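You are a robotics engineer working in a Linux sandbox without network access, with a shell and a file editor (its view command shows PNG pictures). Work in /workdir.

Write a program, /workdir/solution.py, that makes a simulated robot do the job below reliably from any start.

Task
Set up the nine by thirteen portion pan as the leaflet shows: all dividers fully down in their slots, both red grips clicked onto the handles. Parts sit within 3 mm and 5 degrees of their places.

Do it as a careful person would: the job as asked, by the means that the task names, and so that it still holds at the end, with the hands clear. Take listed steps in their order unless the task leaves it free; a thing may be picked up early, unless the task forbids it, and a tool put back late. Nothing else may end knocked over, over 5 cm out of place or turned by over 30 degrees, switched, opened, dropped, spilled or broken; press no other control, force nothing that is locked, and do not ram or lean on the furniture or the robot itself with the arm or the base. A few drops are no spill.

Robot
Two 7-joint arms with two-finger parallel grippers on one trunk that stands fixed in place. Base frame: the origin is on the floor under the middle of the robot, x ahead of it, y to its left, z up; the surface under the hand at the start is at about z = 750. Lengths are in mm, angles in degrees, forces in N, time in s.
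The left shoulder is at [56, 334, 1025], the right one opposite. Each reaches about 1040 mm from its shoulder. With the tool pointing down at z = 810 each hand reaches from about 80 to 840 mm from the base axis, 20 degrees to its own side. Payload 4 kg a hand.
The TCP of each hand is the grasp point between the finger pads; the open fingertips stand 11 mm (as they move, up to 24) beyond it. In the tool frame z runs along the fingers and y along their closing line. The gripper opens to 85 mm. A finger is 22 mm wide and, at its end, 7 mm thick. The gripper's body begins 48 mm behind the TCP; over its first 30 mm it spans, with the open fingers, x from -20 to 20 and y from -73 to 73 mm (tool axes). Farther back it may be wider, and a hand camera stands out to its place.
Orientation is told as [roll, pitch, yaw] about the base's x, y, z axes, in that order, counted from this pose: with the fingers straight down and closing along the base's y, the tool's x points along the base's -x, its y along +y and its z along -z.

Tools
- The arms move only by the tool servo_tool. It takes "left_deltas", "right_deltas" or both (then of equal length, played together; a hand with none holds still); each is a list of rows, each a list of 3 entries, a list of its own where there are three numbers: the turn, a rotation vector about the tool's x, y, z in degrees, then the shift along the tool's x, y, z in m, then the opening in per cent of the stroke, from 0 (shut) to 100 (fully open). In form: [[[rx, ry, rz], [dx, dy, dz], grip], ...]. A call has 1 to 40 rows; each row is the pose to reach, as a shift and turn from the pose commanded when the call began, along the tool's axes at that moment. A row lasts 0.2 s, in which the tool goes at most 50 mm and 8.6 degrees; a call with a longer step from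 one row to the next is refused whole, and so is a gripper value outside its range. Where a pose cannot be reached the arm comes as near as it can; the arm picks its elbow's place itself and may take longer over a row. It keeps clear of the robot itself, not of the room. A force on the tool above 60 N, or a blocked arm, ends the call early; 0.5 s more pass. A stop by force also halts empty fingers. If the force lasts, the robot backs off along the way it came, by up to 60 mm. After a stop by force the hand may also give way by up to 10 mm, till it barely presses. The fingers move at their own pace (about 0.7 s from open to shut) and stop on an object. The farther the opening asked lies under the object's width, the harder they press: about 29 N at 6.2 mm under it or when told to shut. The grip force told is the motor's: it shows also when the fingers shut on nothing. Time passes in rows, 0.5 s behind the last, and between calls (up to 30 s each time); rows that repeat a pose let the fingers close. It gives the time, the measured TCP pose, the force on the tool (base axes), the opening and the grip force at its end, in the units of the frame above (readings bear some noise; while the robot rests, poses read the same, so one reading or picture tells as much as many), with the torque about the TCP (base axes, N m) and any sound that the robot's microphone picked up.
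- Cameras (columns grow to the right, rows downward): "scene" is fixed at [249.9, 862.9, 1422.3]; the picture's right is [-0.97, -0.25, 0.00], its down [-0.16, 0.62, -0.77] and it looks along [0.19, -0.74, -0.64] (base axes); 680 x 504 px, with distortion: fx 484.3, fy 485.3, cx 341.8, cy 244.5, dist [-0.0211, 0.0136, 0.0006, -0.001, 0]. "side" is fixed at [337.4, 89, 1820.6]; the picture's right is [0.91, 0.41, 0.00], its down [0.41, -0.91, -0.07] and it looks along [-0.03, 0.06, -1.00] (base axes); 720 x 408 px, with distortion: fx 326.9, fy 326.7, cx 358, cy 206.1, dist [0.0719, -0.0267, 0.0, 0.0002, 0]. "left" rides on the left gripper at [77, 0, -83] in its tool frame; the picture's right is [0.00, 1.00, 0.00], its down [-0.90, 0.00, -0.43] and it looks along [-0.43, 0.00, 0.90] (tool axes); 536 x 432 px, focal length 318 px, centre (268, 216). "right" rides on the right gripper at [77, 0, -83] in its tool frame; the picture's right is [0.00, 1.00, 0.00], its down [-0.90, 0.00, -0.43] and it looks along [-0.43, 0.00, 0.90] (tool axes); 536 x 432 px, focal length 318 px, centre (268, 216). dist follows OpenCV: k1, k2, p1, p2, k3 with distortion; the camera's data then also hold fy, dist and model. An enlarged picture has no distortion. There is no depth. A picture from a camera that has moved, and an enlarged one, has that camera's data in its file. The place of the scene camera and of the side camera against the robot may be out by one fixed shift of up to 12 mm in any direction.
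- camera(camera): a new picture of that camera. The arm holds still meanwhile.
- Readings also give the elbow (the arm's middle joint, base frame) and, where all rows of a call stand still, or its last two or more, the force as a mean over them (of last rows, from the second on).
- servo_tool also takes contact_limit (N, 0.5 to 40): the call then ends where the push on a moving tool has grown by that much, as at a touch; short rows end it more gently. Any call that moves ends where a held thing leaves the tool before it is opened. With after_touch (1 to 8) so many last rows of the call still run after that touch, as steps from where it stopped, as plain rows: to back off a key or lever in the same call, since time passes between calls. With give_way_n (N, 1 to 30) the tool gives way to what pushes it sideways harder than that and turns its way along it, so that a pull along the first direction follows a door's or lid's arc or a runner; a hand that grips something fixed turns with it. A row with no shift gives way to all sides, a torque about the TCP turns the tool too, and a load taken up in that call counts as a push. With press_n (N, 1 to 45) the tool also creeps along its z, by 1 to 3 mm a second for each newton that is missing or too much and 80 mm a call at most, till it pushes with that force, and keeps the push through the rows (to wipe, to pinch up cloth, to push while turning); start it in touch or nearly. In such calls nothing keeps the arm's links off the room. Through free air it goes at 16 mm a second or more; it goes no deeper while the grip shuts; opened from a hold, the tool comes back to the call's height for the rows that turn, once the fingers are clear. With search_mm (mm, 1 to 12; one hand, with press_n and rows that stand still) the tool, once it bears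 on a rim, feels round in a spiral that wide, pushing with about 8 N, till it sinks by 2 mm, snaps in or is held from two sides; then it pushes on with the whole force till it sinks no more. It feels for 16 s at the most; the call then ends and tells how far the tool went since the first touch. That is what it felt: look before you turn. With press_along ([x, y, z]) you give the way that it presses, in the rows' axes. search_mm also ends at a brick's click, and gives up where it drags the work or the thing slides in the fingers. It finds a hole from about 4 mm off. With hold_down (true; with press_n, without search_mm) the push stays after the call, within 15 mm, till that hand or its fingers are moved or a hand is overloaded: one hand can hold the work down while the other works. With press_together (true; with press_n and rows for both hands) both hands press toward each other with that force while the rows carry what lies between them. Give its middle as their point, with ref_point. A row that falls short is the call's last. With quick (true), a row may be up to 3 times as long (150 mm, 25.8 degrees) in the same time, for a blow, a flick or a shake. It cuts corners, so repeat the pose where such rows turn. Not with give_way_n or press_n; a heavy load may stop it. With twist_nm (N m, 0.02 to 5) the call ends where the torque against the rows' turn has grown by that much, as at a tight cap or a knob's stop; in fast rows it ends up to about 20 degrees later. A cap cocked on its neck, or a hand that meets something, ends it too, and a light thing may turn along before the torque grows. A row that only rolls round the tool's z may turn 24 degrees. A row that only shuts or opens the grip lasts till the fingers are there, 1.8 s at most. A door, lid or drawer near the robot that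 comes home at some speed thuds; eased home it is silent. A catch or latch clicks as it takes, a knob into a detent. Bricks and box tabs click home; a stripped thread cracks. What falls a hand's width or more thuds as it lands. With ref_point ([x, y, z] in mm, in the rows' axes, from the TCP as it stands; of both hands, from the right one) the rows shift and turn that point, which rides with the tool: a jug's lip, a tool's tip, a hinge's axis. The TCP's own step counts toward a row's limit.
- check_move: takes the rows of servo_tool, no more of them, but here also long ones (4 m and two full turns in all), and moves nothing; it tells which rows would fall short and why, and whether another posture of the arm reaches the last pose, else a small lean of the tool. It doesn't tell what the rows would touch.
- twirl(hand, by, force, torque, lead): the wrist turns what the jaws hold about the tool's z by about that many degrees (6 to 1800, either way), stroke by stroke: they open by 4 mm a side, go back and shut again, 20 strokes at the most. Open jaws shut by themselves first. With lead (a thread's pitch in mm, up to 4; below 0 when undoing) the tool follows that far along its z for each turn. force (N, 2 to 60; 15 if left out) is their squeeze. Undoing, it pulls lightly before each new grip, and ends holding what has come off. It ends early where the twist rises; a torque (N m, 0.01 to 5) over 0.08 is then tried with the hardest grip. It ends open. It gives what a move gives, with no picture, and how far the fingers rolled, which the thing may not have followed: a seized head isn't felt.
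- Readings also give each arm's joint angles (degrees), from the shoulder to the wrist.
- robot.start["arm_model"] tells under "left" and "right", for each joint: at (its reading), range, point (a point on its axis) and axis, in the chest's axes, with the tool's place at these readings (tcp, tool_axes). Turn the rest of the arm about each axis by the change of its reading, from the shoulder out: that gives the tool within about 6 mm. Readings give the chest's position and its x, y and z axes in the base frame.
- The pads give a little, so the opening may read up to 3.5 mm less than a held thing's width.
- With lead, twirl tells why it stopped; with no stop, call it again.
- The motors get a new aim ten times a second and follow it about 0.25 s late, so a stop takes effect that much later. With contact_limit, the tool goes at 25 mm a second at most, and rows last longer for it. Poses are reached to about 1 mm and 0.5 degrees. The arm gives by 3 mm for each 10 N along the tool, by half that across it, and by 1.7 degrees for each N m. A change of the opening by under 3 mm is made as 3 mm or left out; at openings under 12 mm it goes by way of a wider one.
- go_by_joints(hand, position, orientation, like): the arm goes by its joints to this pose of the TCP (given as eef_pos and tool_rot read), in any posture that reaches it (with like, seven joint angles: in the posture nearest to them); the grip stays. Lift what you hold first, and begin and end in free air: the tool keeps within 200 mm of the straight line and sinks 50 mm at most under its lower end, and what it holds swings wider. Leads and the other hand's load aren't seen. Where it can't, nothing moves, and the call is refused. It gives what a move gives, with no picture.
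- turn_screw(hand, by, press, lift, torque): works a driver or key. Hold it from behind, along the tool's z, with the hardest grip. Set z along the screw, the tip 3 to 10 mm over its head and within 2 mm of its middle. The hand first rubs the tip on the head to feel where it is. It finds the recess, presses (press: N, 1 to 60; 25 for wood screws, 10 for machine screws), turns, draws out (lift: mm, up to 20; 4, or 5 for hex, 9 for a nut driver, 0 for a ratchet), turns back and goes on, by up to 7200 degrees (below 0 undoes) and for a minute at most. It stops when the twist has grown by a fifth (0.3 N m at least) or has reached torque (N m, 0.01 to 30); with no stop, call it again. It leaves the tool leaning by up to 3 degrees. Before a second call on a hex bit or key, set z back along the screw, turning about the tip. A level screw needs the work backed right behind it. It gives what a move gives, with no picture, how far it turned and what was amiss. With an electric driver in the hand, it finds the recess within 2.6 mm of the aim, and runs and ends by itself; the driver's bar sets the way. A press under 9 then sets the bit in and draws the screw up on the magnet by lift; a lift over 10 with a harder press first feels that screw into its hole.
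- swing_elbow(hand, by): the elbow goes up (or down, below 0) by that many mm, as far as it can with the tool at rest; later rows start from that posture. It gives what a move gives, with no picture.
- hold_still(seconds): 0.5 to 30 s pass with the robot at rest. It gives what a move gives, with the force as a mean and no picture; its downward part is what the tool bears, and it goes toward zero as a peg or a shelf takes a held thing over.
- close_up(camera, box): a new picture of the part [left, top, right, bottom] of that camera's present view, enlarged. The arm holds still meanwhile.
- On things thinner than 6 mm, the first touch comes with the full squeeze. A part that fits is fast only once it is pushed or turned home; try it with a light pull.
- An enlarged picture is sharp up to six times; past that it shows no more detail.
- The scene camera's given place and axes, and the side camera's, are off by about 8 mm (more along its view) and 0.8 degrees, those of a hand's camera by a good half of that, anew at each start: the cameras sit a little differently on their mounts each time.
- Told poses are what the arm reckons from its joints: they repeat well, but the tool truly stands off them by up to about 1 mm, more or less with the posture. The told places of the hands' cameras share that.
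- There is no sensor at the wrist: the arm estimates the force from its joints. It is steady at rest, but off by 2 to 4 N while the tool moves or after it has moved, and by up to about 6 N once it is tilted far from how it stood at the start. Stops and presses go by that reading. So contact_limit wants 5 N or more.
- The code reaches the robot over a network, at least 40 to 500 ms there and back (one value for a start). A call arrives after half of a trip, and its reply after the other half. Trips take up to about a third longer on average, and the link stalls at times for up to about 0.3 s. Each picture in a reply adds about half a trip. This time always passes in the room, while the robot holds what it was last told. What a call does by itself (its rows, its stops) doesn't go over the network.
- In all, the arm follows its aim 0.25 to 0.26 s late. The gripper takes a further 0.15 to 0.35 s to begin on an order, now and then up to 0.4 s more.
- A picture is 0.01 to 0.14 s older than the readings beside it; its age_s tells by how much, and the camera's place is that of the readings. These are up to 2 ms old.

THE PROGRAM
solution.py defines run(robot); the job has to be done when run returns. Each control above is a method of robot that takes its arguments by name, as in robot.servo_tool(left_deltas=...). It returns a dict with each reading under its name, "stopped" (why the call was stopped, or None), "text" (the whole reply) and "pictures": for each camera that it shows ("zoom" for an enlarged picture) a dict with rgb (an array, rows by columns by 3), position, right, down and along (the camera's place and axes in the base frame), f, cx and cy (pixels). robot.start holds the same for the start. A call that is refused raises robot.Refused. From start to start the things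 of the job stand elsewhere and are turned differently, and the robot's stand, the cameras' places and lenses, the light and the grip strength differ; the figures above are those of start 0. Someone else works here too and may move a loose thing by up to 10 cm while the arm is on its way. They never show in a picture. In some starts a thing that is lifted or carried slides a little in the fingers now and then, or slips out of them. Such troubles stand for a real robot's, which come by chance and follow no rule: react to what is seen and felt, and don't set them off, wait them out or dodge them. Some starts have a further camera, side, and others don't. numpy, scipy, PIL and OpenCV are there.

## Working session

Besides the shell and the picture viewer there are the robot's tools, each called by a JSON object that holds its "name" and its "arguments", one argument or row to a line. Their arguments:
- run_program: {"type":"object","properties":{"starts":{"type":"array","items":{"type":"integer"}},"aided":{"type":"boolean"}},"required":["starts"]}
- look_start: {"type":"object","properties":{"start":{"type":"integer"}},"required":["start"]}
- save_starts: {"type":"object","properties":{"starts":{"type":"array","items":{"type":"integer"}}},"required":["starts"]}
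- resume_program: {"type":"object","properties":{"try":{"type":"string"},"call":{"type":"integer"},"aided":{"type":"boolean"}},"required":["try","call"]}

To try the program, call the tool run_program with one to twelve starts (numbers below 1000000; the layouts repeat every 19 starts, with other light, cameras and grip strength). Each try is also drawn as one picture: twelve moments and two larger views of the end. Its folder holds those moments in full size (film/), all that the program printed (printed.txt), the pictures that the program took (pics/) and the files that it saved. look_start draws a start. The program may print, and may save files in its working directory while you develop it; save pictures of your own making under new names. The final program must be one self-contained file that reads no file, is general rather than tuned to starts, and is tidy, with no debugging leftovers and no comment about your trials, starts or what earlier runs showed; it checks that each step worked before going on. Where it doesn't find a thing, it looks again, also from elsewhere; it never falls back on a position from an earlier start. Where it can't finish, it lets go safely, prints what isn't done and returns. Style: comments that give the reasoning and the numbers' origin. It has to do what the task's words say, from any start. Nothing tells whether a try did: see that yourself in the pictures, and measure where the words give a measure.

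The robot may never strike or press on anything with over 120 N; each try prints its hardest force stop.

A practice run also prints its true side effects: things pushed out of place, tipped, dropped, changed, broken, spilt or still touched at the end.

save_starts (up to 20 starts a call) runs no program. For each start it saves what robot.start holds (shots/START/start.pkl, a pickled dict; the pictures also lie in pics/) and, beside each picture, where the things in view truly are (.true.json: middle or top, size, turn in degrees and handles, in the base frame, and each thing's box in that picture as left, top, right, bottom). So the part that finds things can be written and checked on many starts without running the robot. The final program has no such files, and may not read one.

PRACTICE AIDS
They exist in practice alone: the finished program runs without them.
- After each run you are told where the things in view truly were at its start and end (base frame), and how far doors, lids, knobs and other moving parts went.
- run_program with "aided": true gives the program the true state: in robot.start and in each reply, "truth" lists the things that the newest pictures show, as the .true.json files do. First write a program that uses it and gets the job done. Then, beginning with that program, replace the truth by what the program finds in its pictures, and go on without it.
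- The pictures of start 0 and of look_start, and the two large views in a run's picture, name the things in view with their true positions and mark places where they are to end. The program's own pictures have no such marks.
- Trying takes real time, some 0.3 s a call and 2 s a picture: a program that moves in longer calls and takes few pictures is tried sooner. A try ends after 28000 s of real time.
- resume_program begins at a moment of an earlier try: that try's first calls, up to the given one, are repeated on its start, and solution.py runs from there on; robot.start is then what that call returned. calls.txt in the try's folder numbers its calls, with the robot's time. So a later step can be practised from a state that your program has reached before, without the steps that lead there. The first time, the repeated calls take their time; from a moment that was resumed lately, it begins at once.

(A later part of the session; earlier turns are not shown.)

{"name": "run_program", "arguments": {
  "starts": [4,5,6,7,9,10,11,15],
  "aided": true
}}

```text
start 4: the program ran to its end; ended at 430 s after 209 calls; force stops 0; side effects: none; picture: runs/010_start4/film.png
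truly, at the start (base frame, mm): portion pan middle [599.0, -41.0, 789.0], turned -90.0 degrees; long divider middle [550.0, 292.0, 793.0], turned 0.0 degrees; long divider middle [550.0, 252.0, 793.0], turned 0.0 degrees; long divider middle [549.0, 212.0, 793.0], turned 0.0 degrees; short divider middle [491.0, -291.0, 793.0], turned 0.0 degrees; short divider middle [491.0, -321.0, 793.0], turned 0.0 degrees; short divider middle [491.0, -351.0, 793.0], turned 0.0 degrees; short divider middle [491.0, -381.0, 793.0], turned 0.0 degrees; short divider middle [491.0, -411.0, 793.0], turned 0.0 degrees; short divider middle [491.0, -441.0, 793.0], turned 0.0 degrees; silicone grip middle [397.0, 99.0, 771.0], turned -16.0 degrees; silicone grip middle [448.0, -135.0, 771.0], turned 13.0 degrees; short divider holder middle [491.0, -366.0, 773.0], turned -90.0 degrees; long divider holder middle [550.0, 252.0, 773.0], turned -90.0 degrees; beech pastry board middle [549.0, -63.0, 756.0], turned -90.0 degrees
truly, at the end (base frame, mm): portion pan middle [599.0, -41.0, 789.0], turned -90.0 degrees; long divider middle [550.0, 292.0, 793.0], turned 0.0 degrees; long divider middle [542.0, 174.0, 767.0], turned 0.0 degrees; long divider middle [657.0, -42.0, 789.0], turned -90.0 degrees; short divider middle [503.0, -245.0, 763.0], turned 0.0 degrees; short divider middle [589.0, -43.0, 815.0], turned -2.0 degrees; short divider middle [491.0, -352.0, 793.0], turned 0.0 degrees; short divider middle [491.0, -382.0, 793.0], turned 0.0 degrees; short divider middle [491.0, -412.0, 793.0], turned 0.0 degrees; short divider middle [491.0, -442.0, 793.0], turned 0.0 degrees; silicone grip middle [600.0, 159.0, 812.0], turned -90.0 degrees; silicone grip middle [599.0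, -242.0, 813.0], turned 90.0 degrees; long divider holder middle [550.0, 252.0, 773.0], turned -90.0 degrees; short divider holder middle [491.0, -368.0, 773.0], turned -90.0 degrees; beech pastry board middle [549.0, -63.0, 756.0], turned -90.0 degrees; pan leaflet middle [862.0, -94.0, 883.0], turned -90.0 degrees

start 5: the program ran to its end; ended at 394 s after 186 calls; force stops 0; side effects: none; picture: runs/010_start5/film.png
truly, at the start (base frame, mm): portion pan middle [498.0, 202.0, 789.0], turned -89.0 degrees; long divider middle [444.0, 535.0, 793.0], turned 1.0 degrees; long divider middle [445.0, 495.0, 793.0], turned 1.0 degrees; long divider middle [445.0, 455.0, 793.0], turned 1.0 degrees; short divider middle [394.0, -49.0, 793.0], turned 1.0 degrees; short divider middle [394.0, -79.0, 793.0], turned 1.0 degrees; short divider middle [394.0, -109.0, 793.0], turned 1.0 degrees; short divider middle [395.0, -139.0, 793.0], turned 1.0 degrees; short divider middle [395.0, -169.0, 793.0], turned 1.0 degrees; short divider middle [396.0, -199.0, 793.0], turned 1.0 degrees; silicone grip middle [317.0, 246.0, 771.0], turned -44.0 degrees; silicone grip middle [302.0, 56.0, 771.0], turned -176.0 degrees; short divider holder middle [395.0, -124.0, 773.0], turned -89.0 degrees; beech pastry board middle [449.0, 180.0, 756.0], turned -89.0 degrees; long divider holder middle [445.0, 495.0, 773.0], turned -89.0 degrees; pan leaflet middle [773.0, 181.0, 883.0], turned -97.0 degrees
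truly, at the end (base frame, mm): portion pan middle [498.0, 202.0, 789.0], turned -89.0 degrees; long divider middle [444.0, 535.0, 793.0], turned 1.0 degrees; long divider middle [445.0, 495.0, 793.0], turned 1.0 degrees; long divider middle [457.0, 423.0, 790.0], turned -7.0 degrees; short divider middle [466.0, 179.0, 796.0], turned 6.0 degrees; short divider middle [394.0, -79.0, 793.0], turned 1.0 degrees; short divider middle [394.0, -109.0, 793.0], turned 1.0 degrees; short divider middle [395.0, -139.0, 793.0], turned 1.0 degrees; short divider middle [395.0, -169.0, 793.0], turned 1.0 degrees; short divider middle [396.0, -199.0, 793.0], turned 1.0 degrees; silicone grip middle [496.0, 400.0, 817.0], turned -89.0 degrees; silicone grip middle [501.0, 2.0, 812.0], turned -90.0 degrees; long divider holder middle [445.0, 495.0, 773.0], turned -89.0 degrees; plastic measure middle [510.0, -534.0, 753.0], turned 178.0 degrees; beech pastry board middle [449.0, 180.0, 756.0], turned -89.0 degrees; plastic measure middle [690.0, -511.0, 752.0], turned 10.0 degrees

start 6: the program ran to its end; ended at 430 s after 230 calls; force stops 0; side effects: none; picture: runs/010_start6/film.png
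truly, at the start (base frame, mm): portion pan middle [595.0, 34.0, 789.0], turned -90.0 degrees; long divider middle [547.0, 368.0, 793.0], turned 0.0 degrees; long divider middle [547.0, 328.0, 793.0], turned 0.0 degrees; long divider middle [547.0, 288.0, 793.0], turned 0.0 degrees; short divider middle [486.0, -215.0, 793.0], turned 0.0 degrees; short divider middle [485.0, -245.0, 793.0], turned 0.0 degrees; short divider middle [485.0, -275.0, 793.0], turned 0.0 degrees; short divider middle [485.0, -305.0, 793.0], turned 0.0 degrees; short divider middle [485.0, -335.0, 793.0], turned 0.0 degrees; short divider middle [485.0, -365.0, 793.0], turned 0.0 degrees; silicone grip middle [386.0, 135.0, 771.0], turned 17.0 degrees; silicone grip middle [418.0, -19.0, 771.0], turned -59.0 degrees; short divider holder middle [485.0, -290.0, 773.0], turned -90.0 degrees; beech pastry board middle [545.0, 13.0, 756.0], turned -90.0 degrees; long divider holder middle [547.0, 328.0, 773.0], turned -90.0 degrees
truly, at the end (base frame, mm): portion pan middle [595.0, 34.0, 789.0], turned -90.0 degrees; long divider middle [547.0, 368.0, 793.0], turned 0.0 degrees; long divider middle [529.0, 189.0, 817.0], turned -40.0 degrees; long divider middle [652.0, 33.0, 789.0], turned -90.0 degrees; short divider middle [516.0, -95.0, 805.0], turned 3.0 degrees; short divider middle [528.0, -214.0, 782.0], turned 5.0 degrees; short divider middle [484.0, -277.0, 793.0], turned 0.0 degrees; short divider middle [485.0, -306.0, 793.0], turned 0.0 degrees; short divider middle [485.0, -336.0, 793.0], turned 0.0 degrees; short divider middle [485.0, -366.0, 793.0], turned 0.0 degrees; silicone grip middle [597.0, 234.0, 812.0], turned 89.0 degrees; silicone grip middle [620.0, -221.0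, 772.0], turned 130.0 degrees; long divider holder middle [547.0, 328.0, 773.0], turned -90.0 degrees; short divider holder middle [484.0, -292.0, 773.0], turned -90.0 degrees; beech pastry board middle [545.0, 13.0, 756.0], turned -90.0 degrees

start 7: the program ran to its end; ended at 444 s after 214 calls; force stops 0; side effects: none; picture: runs/010_start7/film.png
truly, at the start (base frame, mm): portion pan middle [498.0, 48.0, 789.0], turned -89.0 degrees; long divider middle [443.0, 380.0, 793.0], turned 1.0 degrees; long divider middle [444.0, 340.0, 793.0], turned 1.0 degrees; long divider middle [444.0, 300.0, 793.0], turned 1.0 degrees; short divider middle [393.0, -204.0, 793.0], turned 1.0 degrees; short divider middle [393.0, -234.0, 793.0], turned 1.0 degrees; short divider middle [393.0, -264.0, 793.0], turned 1.0 degrees; short divider middle [394.0, -294.0, 793.0], turned 1.0 degrees; short divider middle [394.0, -324.0, 793.0], turned 1.0 degrees; short divider middle [395.0, -354.0, 793.0], turned 1.0 degrees; silicone grip middle [275.0, 124.0, 771.0], turned 1.0 degrees; silicone grip middle [294.0, -141.0, 771.0], turned -128.0 degrees; short divider holder middle [394.0, -279.0, 773.0], turned -89.0 degrees; long divider holder middle [444.0, 340.0, 773.0], turned -89.0 degrees; beech pastry board middle [448.0, 25.0, 756.0], turned -89.0 degrees; pan leaflet middle [787.0, 37.0, 883.0], turned -92.0 degrees
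truly, at the end (base frame, mm): portion pan middle [498.0, 48.0, 789.0], turned -89.0 degrees; long divider middle [443.0, 380.0, 793.0], turned 1.0 degrees; long divider middle [460.0, 306.0, 785.0], turned -9.0 degrees; long divider middle [556.0, 48.0, 789.0], turned -89.0 degrees; short divider middle [403.0, -150.0, 807.0], turned 54.0 degrees; short divider middle [483.0, 15.0, 815.0], turned 8.0 degrees; short divider middle [394.0, -264.0, 793.0], turned 1.0 degrees; short divider middle [394.0, -294.0, 793.0], turned 1.0 degrees; short divider middle [394.0, -324.0, 793.0], turned 1.0 degrees; short divider middle [395.0, -354.0, 793.0], turned 1.0 degrees; silicone grip middle [495.0, 248.0, 812.0], turned 91.0 degrees; silicone grip middle [501.0, -152.0, 812.0], turned -89.0 degrees; long divider holder middle [444.0, 340.0, 773.0], turned -89.0 degrees; beech pastry board middle [448.0, 25.0, 756.0], turned -89.0 degrees; short divider holder middle [394.0, -279.0, 773.0], turned -89.0 degrees; plastic measure middle [510.0, -684.0, 753.0], turned 178.0 degrees

start 9: the program ran to its end; ended at 338 s after 171 calls; force stops 0; side effects: none; picture: runs/010_start9/film.png
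truly, at the start (base frame, mm): portion pan middle [595.0, 93.0, 789.0], turned -90.0 degrees; long divider middle [545.0, 426.0, 793.0], turned 0.0 degrees; long divider middle [545.0, 386.0, 793.0], turned 0.0 degrees; long divider middle [545.0, 346.0, 793.0], turned 0.0 degrees; short divider middle [487.0, -157.0, 793.0], turned 0.0 degrees; short divider middle [487.0, -187.0, 793.0], turned 0.0 degrees; short divider middle [487.0, -217.0, 793.0], turned 0.0 degrees; short divider middle [487.0, -247.0, 793.0], turned 0.0 degrees; short divider middle [487.0, -277.0, 793.0], turned 0.0 degrees; short divider middle [487.0, -307.0, 793.0], turned 0.0 degrees; silicone grip middle [399.0, 112.0, 771.0], turned 48.0 degrees; silicone grip middle [404.0, -81.0, 771.0], turned 88.0 degrees; long divider holder middle [545.0, 386.0, 773.0], turned -90.0 degrees; beech pastry board middle [545.0, 71.0, 756.0], turned -90.0 degrees; short divider holder middle [487.0, -232.0, 773.0], turned -90.0 degrees
truly, at the end (base frame, mm): portion pan middle [595.0, 93.0, 789.0], turned -90.0 degrees; long divider middle [545.0, 426.0, 793.0], turned 0.0 degrees; long divider middle [545.0, 386.0, 793.0], turned 0.0 degrees; long divider middle [597.0, 158.0, 797.0], turned -61.0 degrees; short divider middle [536.0, -1.0, 800.0], turned -3.0 degrees; short divider middle [512.0, -131.0, 775.0], turned 0.0 degrees; short divider middle [487.0, -217.0, 793.0], turned 0.0 degrees; short divider middle [487.0, -247.0, 793.0], turned 0.0 degrees; short divider middle [487.0, -277.0, 793.0], turned 0.0 degrees; short divider middle [487.0, -307.0, 793.0], turned 0.0 degrees; silicone grip middle [598.0, 293.0, 822.0], turned 91.0 degrees; silicone grip middle [595.0, -107.0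, 812.0], turned 90.0 degrees; long divider holder middle [545.0, 386.0, 773.0], turned -90.0 degrees; short divider holder middle [487.0, -232.0, 773.0], turned -90.0 degrees; beech pastry board middle [545.0, 71.0, 756.0], turned -90.0 degrees

start 10: the program ran to its end; ended at 417 s after 185 calls; force stops 0; side effects: none; picture: runs/010_start10/film.png
truly, at the start (base frame, mm): portion pan middle [502.0, 185.0, 789.0], turned -90.0 degrees; long divider middle [450.0, 517.0, 793.0], turned 0.0 degrees; long divider middle [450.0, 477.0, 793.0], turned 0.0 degrees; long divider middle [450.0, 437.0, 793.0], turned 0.0 degrees; short divider middle [395.0, -66.0, 793.0], turned 0.0 degrees; short divider middle [395.0, -96.0, 793.0], turned 0.0 degrees; short divider middle [395.0, -126.0, 793.0], turned 0.0 degrees; short divider middle [395.0, -156.0, 793.0], turned 0.0 degrees; short divider middle [395.0, -186.0, 793.0], turned 0.0 degrees; short divider middle [396.0, -216.0, 793.0], turned 0.0 degrees; silicone grip middle [306.0, 319.0, 771.0], turned 73.0 degrees; silicone grip middle [311.0, 119.0, 771.0], turned -79.0 degrees; short divider holder middle [395.0, -141.0, 773.0], turned -90.0 degrees; long divider holder middle [450.0, 477.0, 773.0], turned -90.0 degrees; beech pastry board middle [452.0, 162.0, 756.0], turned -90.0 degrees; pan leaflet middle [790.0, 163.0, 883.0], turned -98.0 degrees
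truly, at the end (base frame, mm): portion pan middle [502.0, 184.0, 789.0], turned -90.0 degrees; long divider middle [450.0, 517.0, 793.0], turned 0.0 degrees; long divider middle [450.0, 477.0, 793.0], turned 0.0 degrees; long divider middle [477.0, 398.0, 763.0], turned 1.0 degrees; short divider middle [468.0, 231.0, 796.0], turned 2.0 degrees; short divider middle [398.0, -91.0, 793.0], turned -7.0 degrees; short divider middle [395.0, -126.0, 793.0], turned 0.0 degrees; short divider middle [395.0, -156.0, 793.0], turned 0.0 degrees; short divider middle [395.0, -186.0, 793.0], turned 0.0 degrees; short divider middle [396.0, -216.0, 793.0], turned 0.0 degrees; silicone grip middle [501.0, 384.0, 812.0], turned 90.0 degrees; silicone grip middle [503.0, -16.0, 812.0], turned -90.0 degrees; long divider holder middle [450.0, 477.0, 773.0], turned -90.0 degrees; beech pastry board middle [452.0, 162.0, 756.0], turned -90.0 degrees; short divider holder middle [395.0, -141.0, 773.0], turned -90.0 degrees; pan leaflet middle [790.0, 163.0, 883.0], turned -98.0 degrees

start 11: the program ran to its end; ended at 798 s after 335 calls; force stops 0; side effects: none; picture: runs/010_start11/film.png
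truly, at the start (base frame, mm): portion pan middle [501.0, 137.0, 789.0], turned -90.0 degrees; long divider middle [450.0, 470.0, 793.0], turned 0.0 degrees; long divider middle [451.0, 430.0, 793.0], turned 0.0 degrees; long divider middle [451.0, 390.0, 793.0], turned 0.0 degrees; short divider middle [393.0, -113.0, 793.0], turned 0.0 degrees; short divider middle [393.0, -143.0, 793.0], turned 0.0 degrees; short divider middle [393.0, -173.0, 793.0], turned 0.0 degrees; short divider middle [394.0, -203.0, 793.0], turned 0.0 degrees; short divider middle [394.0, -233.0, 793.0], turned 0.0 degrees; short divider middle [394.0, -263.0, 793.0], turned 0.0 degrees; silicone grip middle [318.0, 270.0, 771.0], turned 163.0 degrees; silicone grip middle [338.0, 6.0, 771.0], turned 167.0 degrees; short divider holder middle [393.0, -188.0, 773.0], turned -90.0 degrees; beech pastry board middle [451.0, 115.0, 756.0], turned -90.0 degrees; long divider holder middle [451.0, 430.0, 773.0], turned -90.0 degrees; pan leaflet middle [772.0, 157.0, 883.0], turned -94.0 degrees
truly, at the end (base frame, mm): portion pan middle [501.0, 137.0, 789.0], turned -90.0 degrees; long divider middle [451.0, 469.0, 793.0], turned 0.0 degrees; long divider middle [465.0, 391.0, 785.0], turned -3.0 degrees; long divider middle [559.0, 136.0, 789.0], turned -90.0 degrees; short divider middle [522.0, 131.0, 767.0], turned -91.0 degrees; short divider middle [400.0, -75.0, 768.0], turned -5.0 degrees; short divider middle [393.0, -174.0, 793.0], turned 0.0 degrees; short divider middle [393.0, -204.0, 793.0], turned 0.0 degrees; short divider middle [394.0, -234.0, 793.0], turned 0.0 degrees; short divider middle [394.0, -264.0, 793.0], turned 0.0 degrees; silicone grip middle [501.0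, 337.0, 812.0], turned 90.0 degrees; silicone grip middle [501.0, -41.0, 771.0], turned 90.0 degrees; long divider holder middle [451.0, 429.0, 773.0], turned -90.0 degrees; beech pastry board middle [451.0, 115.0, 756.0], turned -90.0 degrees; plastic measure middle [510.0, -634.0, 753.0], turned 178.0 degrees; pan leaflet middle [772.0, 157.0, 883.0], turned -94.0 degrees

start 15: the program ran to its end; ended at 406 s after 185 calls; force stops 0; side effects: none; picture: runs/010_start15/film.png
truly, at the start (base frame, mm): portion pan middle [454.0, 71.0, 789.0], turned -91.0 degrees; long divider middle [407.0, 405.0, 793.0], turned -1.0 degrees; long divider middle [407.0, 365.0, 793.0], turned -1.0 degrees; long divider middle [406.0, 325.0, 793.0], turned -1.0 degrees; short divider middle [343.0, -178.0, 793.0], turned -1.0 degrees; short divider middle [343.0, -208.0, 793.0], turned -1.0 degrees; short divider middle [343.0, -238.0, 793.0], turned -1.0 degrees; short divider middle [342.0, -268.0, 793.0], turned -1.0 degrees; short divider middle [342.0, -298.0, 793.0], turned -1.0 degrees; short divider middle [342.0, -328.0, 793.0], turned -1.0 degrees; silicone grip middle [277.0, 96.0, 771.0], turned -109.0 degrees; silicone grip middle [247.0, -60.0, 771.0], turned 60.0 degrees; short divider holder middle [342.0, -253.0, 773.0], turned -91.0 degrees; beech pastry board middle [403.0, 50.0, 756.0], turned -91.0 degrees; pan leaflet middle [749.0, 83.0, 883.0], turned -83.0 degrees; long divider holder middle [407.0, 365.0, 773.0], turned -91.0 degrees
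truly, at the end (base frame, mm): portion pan middle [454.0, 71.0, 789.0], turned -91.0 degrees; long divider middle [407.0, 405.0, 793.0], turned -1.0 degrees; long divider middle [407.0, 365.0, 793.0], turned -1.0 degrees; long divider middle [516.0, 115.0, 815.0], turned -81.0 degrees; short divider middle [339.0, -138.0, 803.0], turned 14.0 degrees; short divider middle [431.0, 0.0, 816.0], turned -4.0 degrees; short divider middle [343.0, -238.0, 793.0], turned -1.0 degrees; short divider middle [342.0, -268.0, 793.0], turned -1.0 degrees; short divider middle [342.0, -298.0, 793.0], turned -1.0 degrees; short divider middle [342.0, -328.0, 793.0], turned -1.0 degrees; silicone grip middle [455.0, 272.0, 824.0], turned -92.0 degrees; silicone grip middle [454.0, -123.0, 834.0], turned 93.0 degrees; short divider holder middle [342.0, -253.0, 773.0], turned -91.0 degrees; long divider holder middle [407.0, 365.0, 773.0], turned -91.0 degrees; beech pastry board middle [404.0, 50.0, 756.0], turned -91.0 degrees; pan leaflet middle [749.0, 83.0, 883.0], turned -83.0 degrees
```

```bash
cd /workdir; ls; ls src runs | head -80; wc -l src/*.py; cat build.sh; cat src/a_head.py src/a_parts.py
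```

```text
__pycache__
build.sh
lg.sh
off.py
old
pics
pk.py
replay.py
rp.py
runs
shots
solution.py
src
start0
t2.py
t3.py
t4.py
t5.py
t6.py
t7.py
t8.py
v
runs:
002_start0
003_start0
004_start0
005_start1
005_start12
005_start13
005_start14
005_start16
005_start2
005_start3
005_start8
006_start0
007_start0
007_start12
007_start13
008_start0
008_start12
008_start13
009_start12
009_start13
009_start14
009_start16
010_start10
010_start11
010_start15
010_start4
010_start5
010_start6
010_start7
010_start9

src:
a_head.py
a_parts.py
b_motion.py
c_view.py
d_plates.py
dev.py
e_grips.py
f_plan.py
g_job.py
x_data.py
x_force.py
  111 src/a_head.py
  135 src/a_parts.py
  240 src/b_motion.py
  216 src/c_view.py
  152 src/d_plates.py
   41 src/dev.py
  122 src/e_grips.py
  210 src/f_plan.py
  459 src/g_job.py
   16 src/x_data.py
   25 src/x_force.py
 1727 total
#!/bin/bash
# build.sh [extra dev files]
cd /workdir/src; P=$(ls a_head.py a_parts.py b_motion.py c_view.py d_plates.py e_*.py f_*.py g_*.py 2>/dev/null)
if [ "$1" = final ]; then cat $P | grep -v "# DEV$" > ../solution.py; else cat $P "$@" dev.py > ../solution.py; fi
cd ..; python -m py_compile solution.py && wc -l solution.py
"""Sets up the portion pan: three long dividers, six short ones, two red grips.

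Lengths are in mm, angles in degrees, poses are 4 x 4 matrices in the base frame.
"""
import copy
import functools
import itertools

import cv2
import numpy as np
from scipy import ndimage
from scipy.optimize import least_squares
from scipy.spatial import ConvexHull, cKDTree
from scipy.spatial.transform import Rotation

X, Y, UP = np.eye(3)


class Trouble(Exception):
    """A step did not work out."""


class Dropped(Trouble):
    """The fingers have lost what they held."""

    def __init__(self, message, hand):
        super().__init__(message)
        self.hand = hand


# ---------------------------------------------------------------- geometry

def turn(vector):
    """Rotation matrix of a rotation vector in degrees."""
    return cv2.Rodrigues(np.radians(np.asarray(vector, float)))[0]


def turn_vector(R):
    return Rotation.from_matrix(R).as_rotvec(degrees=True)


def frame(p=(0, 0, 0), R=np.eye(3)):
    T = np.eye(4)
    T[:3, :3], T[:3, 3] = R, p
    return T


def level(p, yaw):
    """Pose of a thing that stands level, turned by yaw."""
    return frame(p, turn(UP * yaw))


def inv(T):
    return frame(-T[:3, :3].T @ T[:3, 3], T[:3, :3].T)


def put(T, points):
    return np.asarray(points, float) @ T[:3, :3].T + T[:3, 3]


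def shifted(T, by):
    """T moved along the base's axes."""
    return frame(T[:3, 3] + by, T[:3, :3])


def nudged(T, d):
    """T moved by d[:3] along and turned by d[3:] about its own axes."""
    return T @ frame(d[:3], turn(d[3:6]))


def gap(A, B):
    """Distance and angle between two poses."""
    return norm(A[:3, 3] - B[:3, 3]), norm(turn_vector(A[:3, :3].T @ B[:3, :3]))


def norm(v):
    return np.linalg.norm(v, axis=-1)


def unit(v):
    return v / np.maximum(norm(v), 1e-9)[..., None]


def wrap(angle, period=360):
    return (angle + period / 2) % period - period / 2


def bearing(v):
    return np.degrees(np.arctan2(v[..., 1], v[..., 0]))

def tilt(direction):
    """Angle of a unit vector from straight down."""
    return np.degrees(np.arccos(np.clip(-direction[..., 2], -1, 1)))


def grid(*axes):
    return np.array(list(itertools.product(*axes)), float)


def span(low, high, step):
    return np.arange(low, high + step / 2, step)


def both(*values):
    """The values and their negatives."""
    return sorted({s * v for v in values for s in (-1, 1)})


HALF_TURN = level([0, 0, 0], 180)


# ---------------------------------------------------------------- the gripper

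TOOL_DOWN = np.diag([-1.0, 1.0, -1.0])  # the tool's axes at roll, pitch, yaw = 0
CAMERA_LEAN = 25.5                      # from the tool's z towards the fingers
CAMERA = frame([77, 0, -83], turn(-Y * CAMERA_LEAN) @ turn(UP * 90))  # right, down, along; in the tool's frame
PICTURE, FOCAL = np.array([536.0, 432.0]), 318.0
STROKE = 85.0
FINGER_HALF = 11.0


def pointing(yaw, lean=0):
    """Tool axes: fingers down, then leaned towards the camera's side."""
    return turn(UP * yaw) @ turn(Y * lean) @ TOOL_DOWN


def tip_length(width):
    """How far the fingertips stand beyond the TCP (felt on the board at these openings)."""
    return np.interp(width, [0, 16, 30, 46, 56, 66, 85], [24, 24.4, 23.7, 21.6, 19.7, 17.6, 11])


def gripper_pieces(width):
    """The gripper as convex pieces (corner points, tool frame), measured in its camera's pictures."""
    tip, y = tip_length(width), width / 2
    shapes = [(FINGER_HALF, [(y, tip), (y + 7, tip), (y + 9, tip - 30), (y + 13, tip - 38), (y, tip - 38)]),
              (14, [(y, tip - 38), (y + 13, tip - 36), (y + 32, tip - 47), (y + 32, tip - 58), (y, tip - 52)]),
              (20, [(y + 1, tip - 42), (y + 14, tip - 42), (y + 32, tip - 55), (73, -68), (73, -95), (5, -95)])]
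    pieces = [np.array([[s * x, side * a, b] for a, b in outline for s in (-1, 1)])
              for x, outline in shapes for side in (-1, 1)]
    return pieces + [grid((-22, 22), (-40, 40), (-80, -48)),      # palm
                     grid((-45, 45), (-45, 45), (-310, -78)),     # body and wrist
                     grid((-80, 80), (-45, 45), (-230, -105)),    # what stands out from them
                     grid((45, 102), (-20, 20), (-125, -74))]     # the camera


@functools.lru_cache(None)
def gripper_skin(width):
    """Points all over the gripper, closest on the fingers."""
    skin = []
    for piece, apart in zip(gripper_pieces(width), [3, 3, 4, 4, 5, 5, 5, 14, 14, 6]):
        for a, b, c in piece[ConvexHull(piece).simplices]:
            shares = np.linspace(0, 1, int(norm(np.array([b - a, c - a])).max() / apart * 1.5) + 2)
            uv = grid(shares, shares)
            points = a + uv[uv.sum(1) < 1.001] @ [b - a, c - a]
            skin.append(np.c_[points, np.floor(points / apart), np.full(len(points), apart)])
    skin = np.concatenate(skin)
    thinned = skin[np.unique(skin[:, 3:], axis=0, return_index=True)[1], :3]
    return np.concatenate([thinned] + gripper_pieces(width))


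# ---------------------------------------------------------------- the parts
# Sizes as measured in the hand cameras' pictures and by touch.

TABLE_Z = 750.0
BOARD_Z = TABLE_Z + 12
# The pan's frame lies on the board, under the pan's middle, with y from handle to handle.
RIM = np.array([116.0, 166.5])    # half sizes of the middle line of its 3 mm wall
RIM_TOP, PAN_FLOOR = 54.0, 4.0
HANDLE_Y, HANDLE_Z, HANDLE_HALF = 200.0, 46.5, 50.0
# A part's frame lies in its middle, with x along it and z to the side that ends on top.
HALF_HEIGHT, HALF_THICK = 23.0, 1.0
RACK_TOP = BOARD_Z + 54           # top edge of a divider that stands in its rack
LONG_AT = (np.arange(3) - 1) * 229 / 4      # the slots divide the inside evenly
SHORT_AT = (np.arange(6) - 2.5) * 330 / 7


class Hold:
    """A way to hold a part; pose is the tool's in the part's frame.

    roll is the side that the fingers come from (0: its top), along their place on it,
    lean their slant lengthwise, and depth how far past that side the tips reach.
    """

    def __init__(self, size, roll, along, lean, facing, depth, width=None):
        self.roll, self.along, self.lean, self.depth = roll, along, lean, depth
        across, towards = size[[2, 1]] if roll % 180 else size[[1, 2]]
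        self.width = 2 * across if width is None else width
        self.pinch = self.width > 40  # a divider from edge to edge
        self.opening = self.width + (10 if self.pinch else 14)
        side, R = turn(X * roll), pointing(180 if facing > 0 else 0, lean)
        tips = np.array([along, 0, towards - depth + FINGER_HALF * abs(np.sin(np.radians(lean)))])
        self.pose = frame(side @ (tips - R[:, 2] * tip_length(self.width)), side @ R)
        self.middle = side @ [along, 0, towards - depth / 2]  # of what the pads cover


class Kind:
    """One sort of part: its half sizes, its places in the pan's frame, and the ways to hold it."""

    def __init__(self, name, size, slots, holds):
        self.name, self.size, self.half, self.slots = name, np.array(size), size[0], slots
        self.corners = grid(*[(-v, v) for v in size])
        self.holds = [Hold(self.size, *row) for rows in holds for row in itertools.product(*rows)]


class Divider(Kind):
    def __init__(self, name, length, notches, notch_side, slots, pitch, places):
        a, h = length / 2, HALF_HEIGHT
        super().__init__(name, (a, HALF_THICK, h), slots, [
            ((0, 180), places, (-20, -10, 0, 5, 10, 15, 20, 25, 35), (1, -1), (25, 15)),
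            ((90, -90), both(0, 6, 12, 18, 26, 36, 50), both(0, 12, 24), (1, -1), (11, 2))])
        self.pitch = pitch  # in its rack
        corners = [(-a + 3, h), (-a, h - 3), (-a, 3 - h), (3 - a, -h),
                   (a - 3, -h), (a, 3 - h), (a, h - 3), (a - 3, h)]
        for at in notches[::-1]:  # 3.2 wide, half the height deep, with a 9.5 wide mouth
            corners += [(at + 4.75, h), (at + 1.6, h - 5), (at + 1.6, 0),
                        (at - 1.6, 0), (at - 1.6, h - 5), (at - 4.75, h)]
        points, outward = [], []
        for (x0, z0), (x1, z1) in zip(corners, corners[1:] + corners[:1]):
            size = np.hypot(x1 - x0, z1 - z0)
            # The few edges across the divider are sampled closely: only they fix it lengthwise.
            count = int(size / (6 if z0 == z1 else 2.5))
            for share in (np.arange(count) + 0.5) / max(count, 1):
                points.append([x0 + share * (x1 - x0), 0, (z0 + share * (z1 - z0)) * notch_side])
                outward.append([(z1 - z0) / size, 0, (x0 - x1) / size * notch_side])
        self.points, self.outward = np.array(points), np.array(outward)
        self.lengthwise = np.abs(self.outward[:, 0]) < 0.01


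# The slots are listed from far to near as seen from the rack, so nothing is carried over a filled one.
LONG = Divider("long divider", 328, SHORT_AT, 1,
               [level([x, 0, PAN_FLOOR + HALF_HEIGHT], 90) for x in LONG_AT[::-1]],
               40, both(0, 14, 30, 47, 62, 94, 125))
SHORT = Divider("short divider", 227, LONG_AT, -1,
                [level([0, y, PAN_FLOOR + HALF_HEIGHT], 0) for y in SHORT_AT[::-1]],
                30, both(0, 12, 21, 28.6, 36, 57, 80))
# Clicked on, a grip's middle is 3.5 mm over the handle's wire.
GRIP = Kind("grip", (45, 10, 9.5), [level([0, y, HANDLE_Z + 3.5], 0) for y in both(HANDLE_Y)],
            [((0, 90, 180, -90), both(0, 12, 22, 34), both(0, 10, 20, 30, 45), (1, -1), (16.5, 11))])
# Its section as three convex pieces (y, z): the rounded back and the channel's two lips.
GRIP_PIECES = [np.array([[x, y, z] for y, z in section for x in (-45, 45)]) for section in (
    [(-10, 1.2), (10, 1.2), (9, 6.5), (5, 9.5), (-5, 9.5), (-9, 6.5)],
    [(-10, -9.5), (-4.8, -9.5), (-3.3, -7), (-3.3, 8), (-9, 6.5), (-10, 1.2)],
    [(10, -9.5), (4.8, -9.5), (3.3, -7), (3.3, 8), (9, 6.5), (10, 1.2)])]
# Where the channel is open: the way it faces, and its corners.
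GRIP_MOUTHS = [(s * X, grid([45 * s], (-3.5, 3.5), (-9.5, 1.2))) for s in (-1, 1)] + [
    (-UP, grid((-45, 45), (-3.5, 3.5), [-9.5]))]
```

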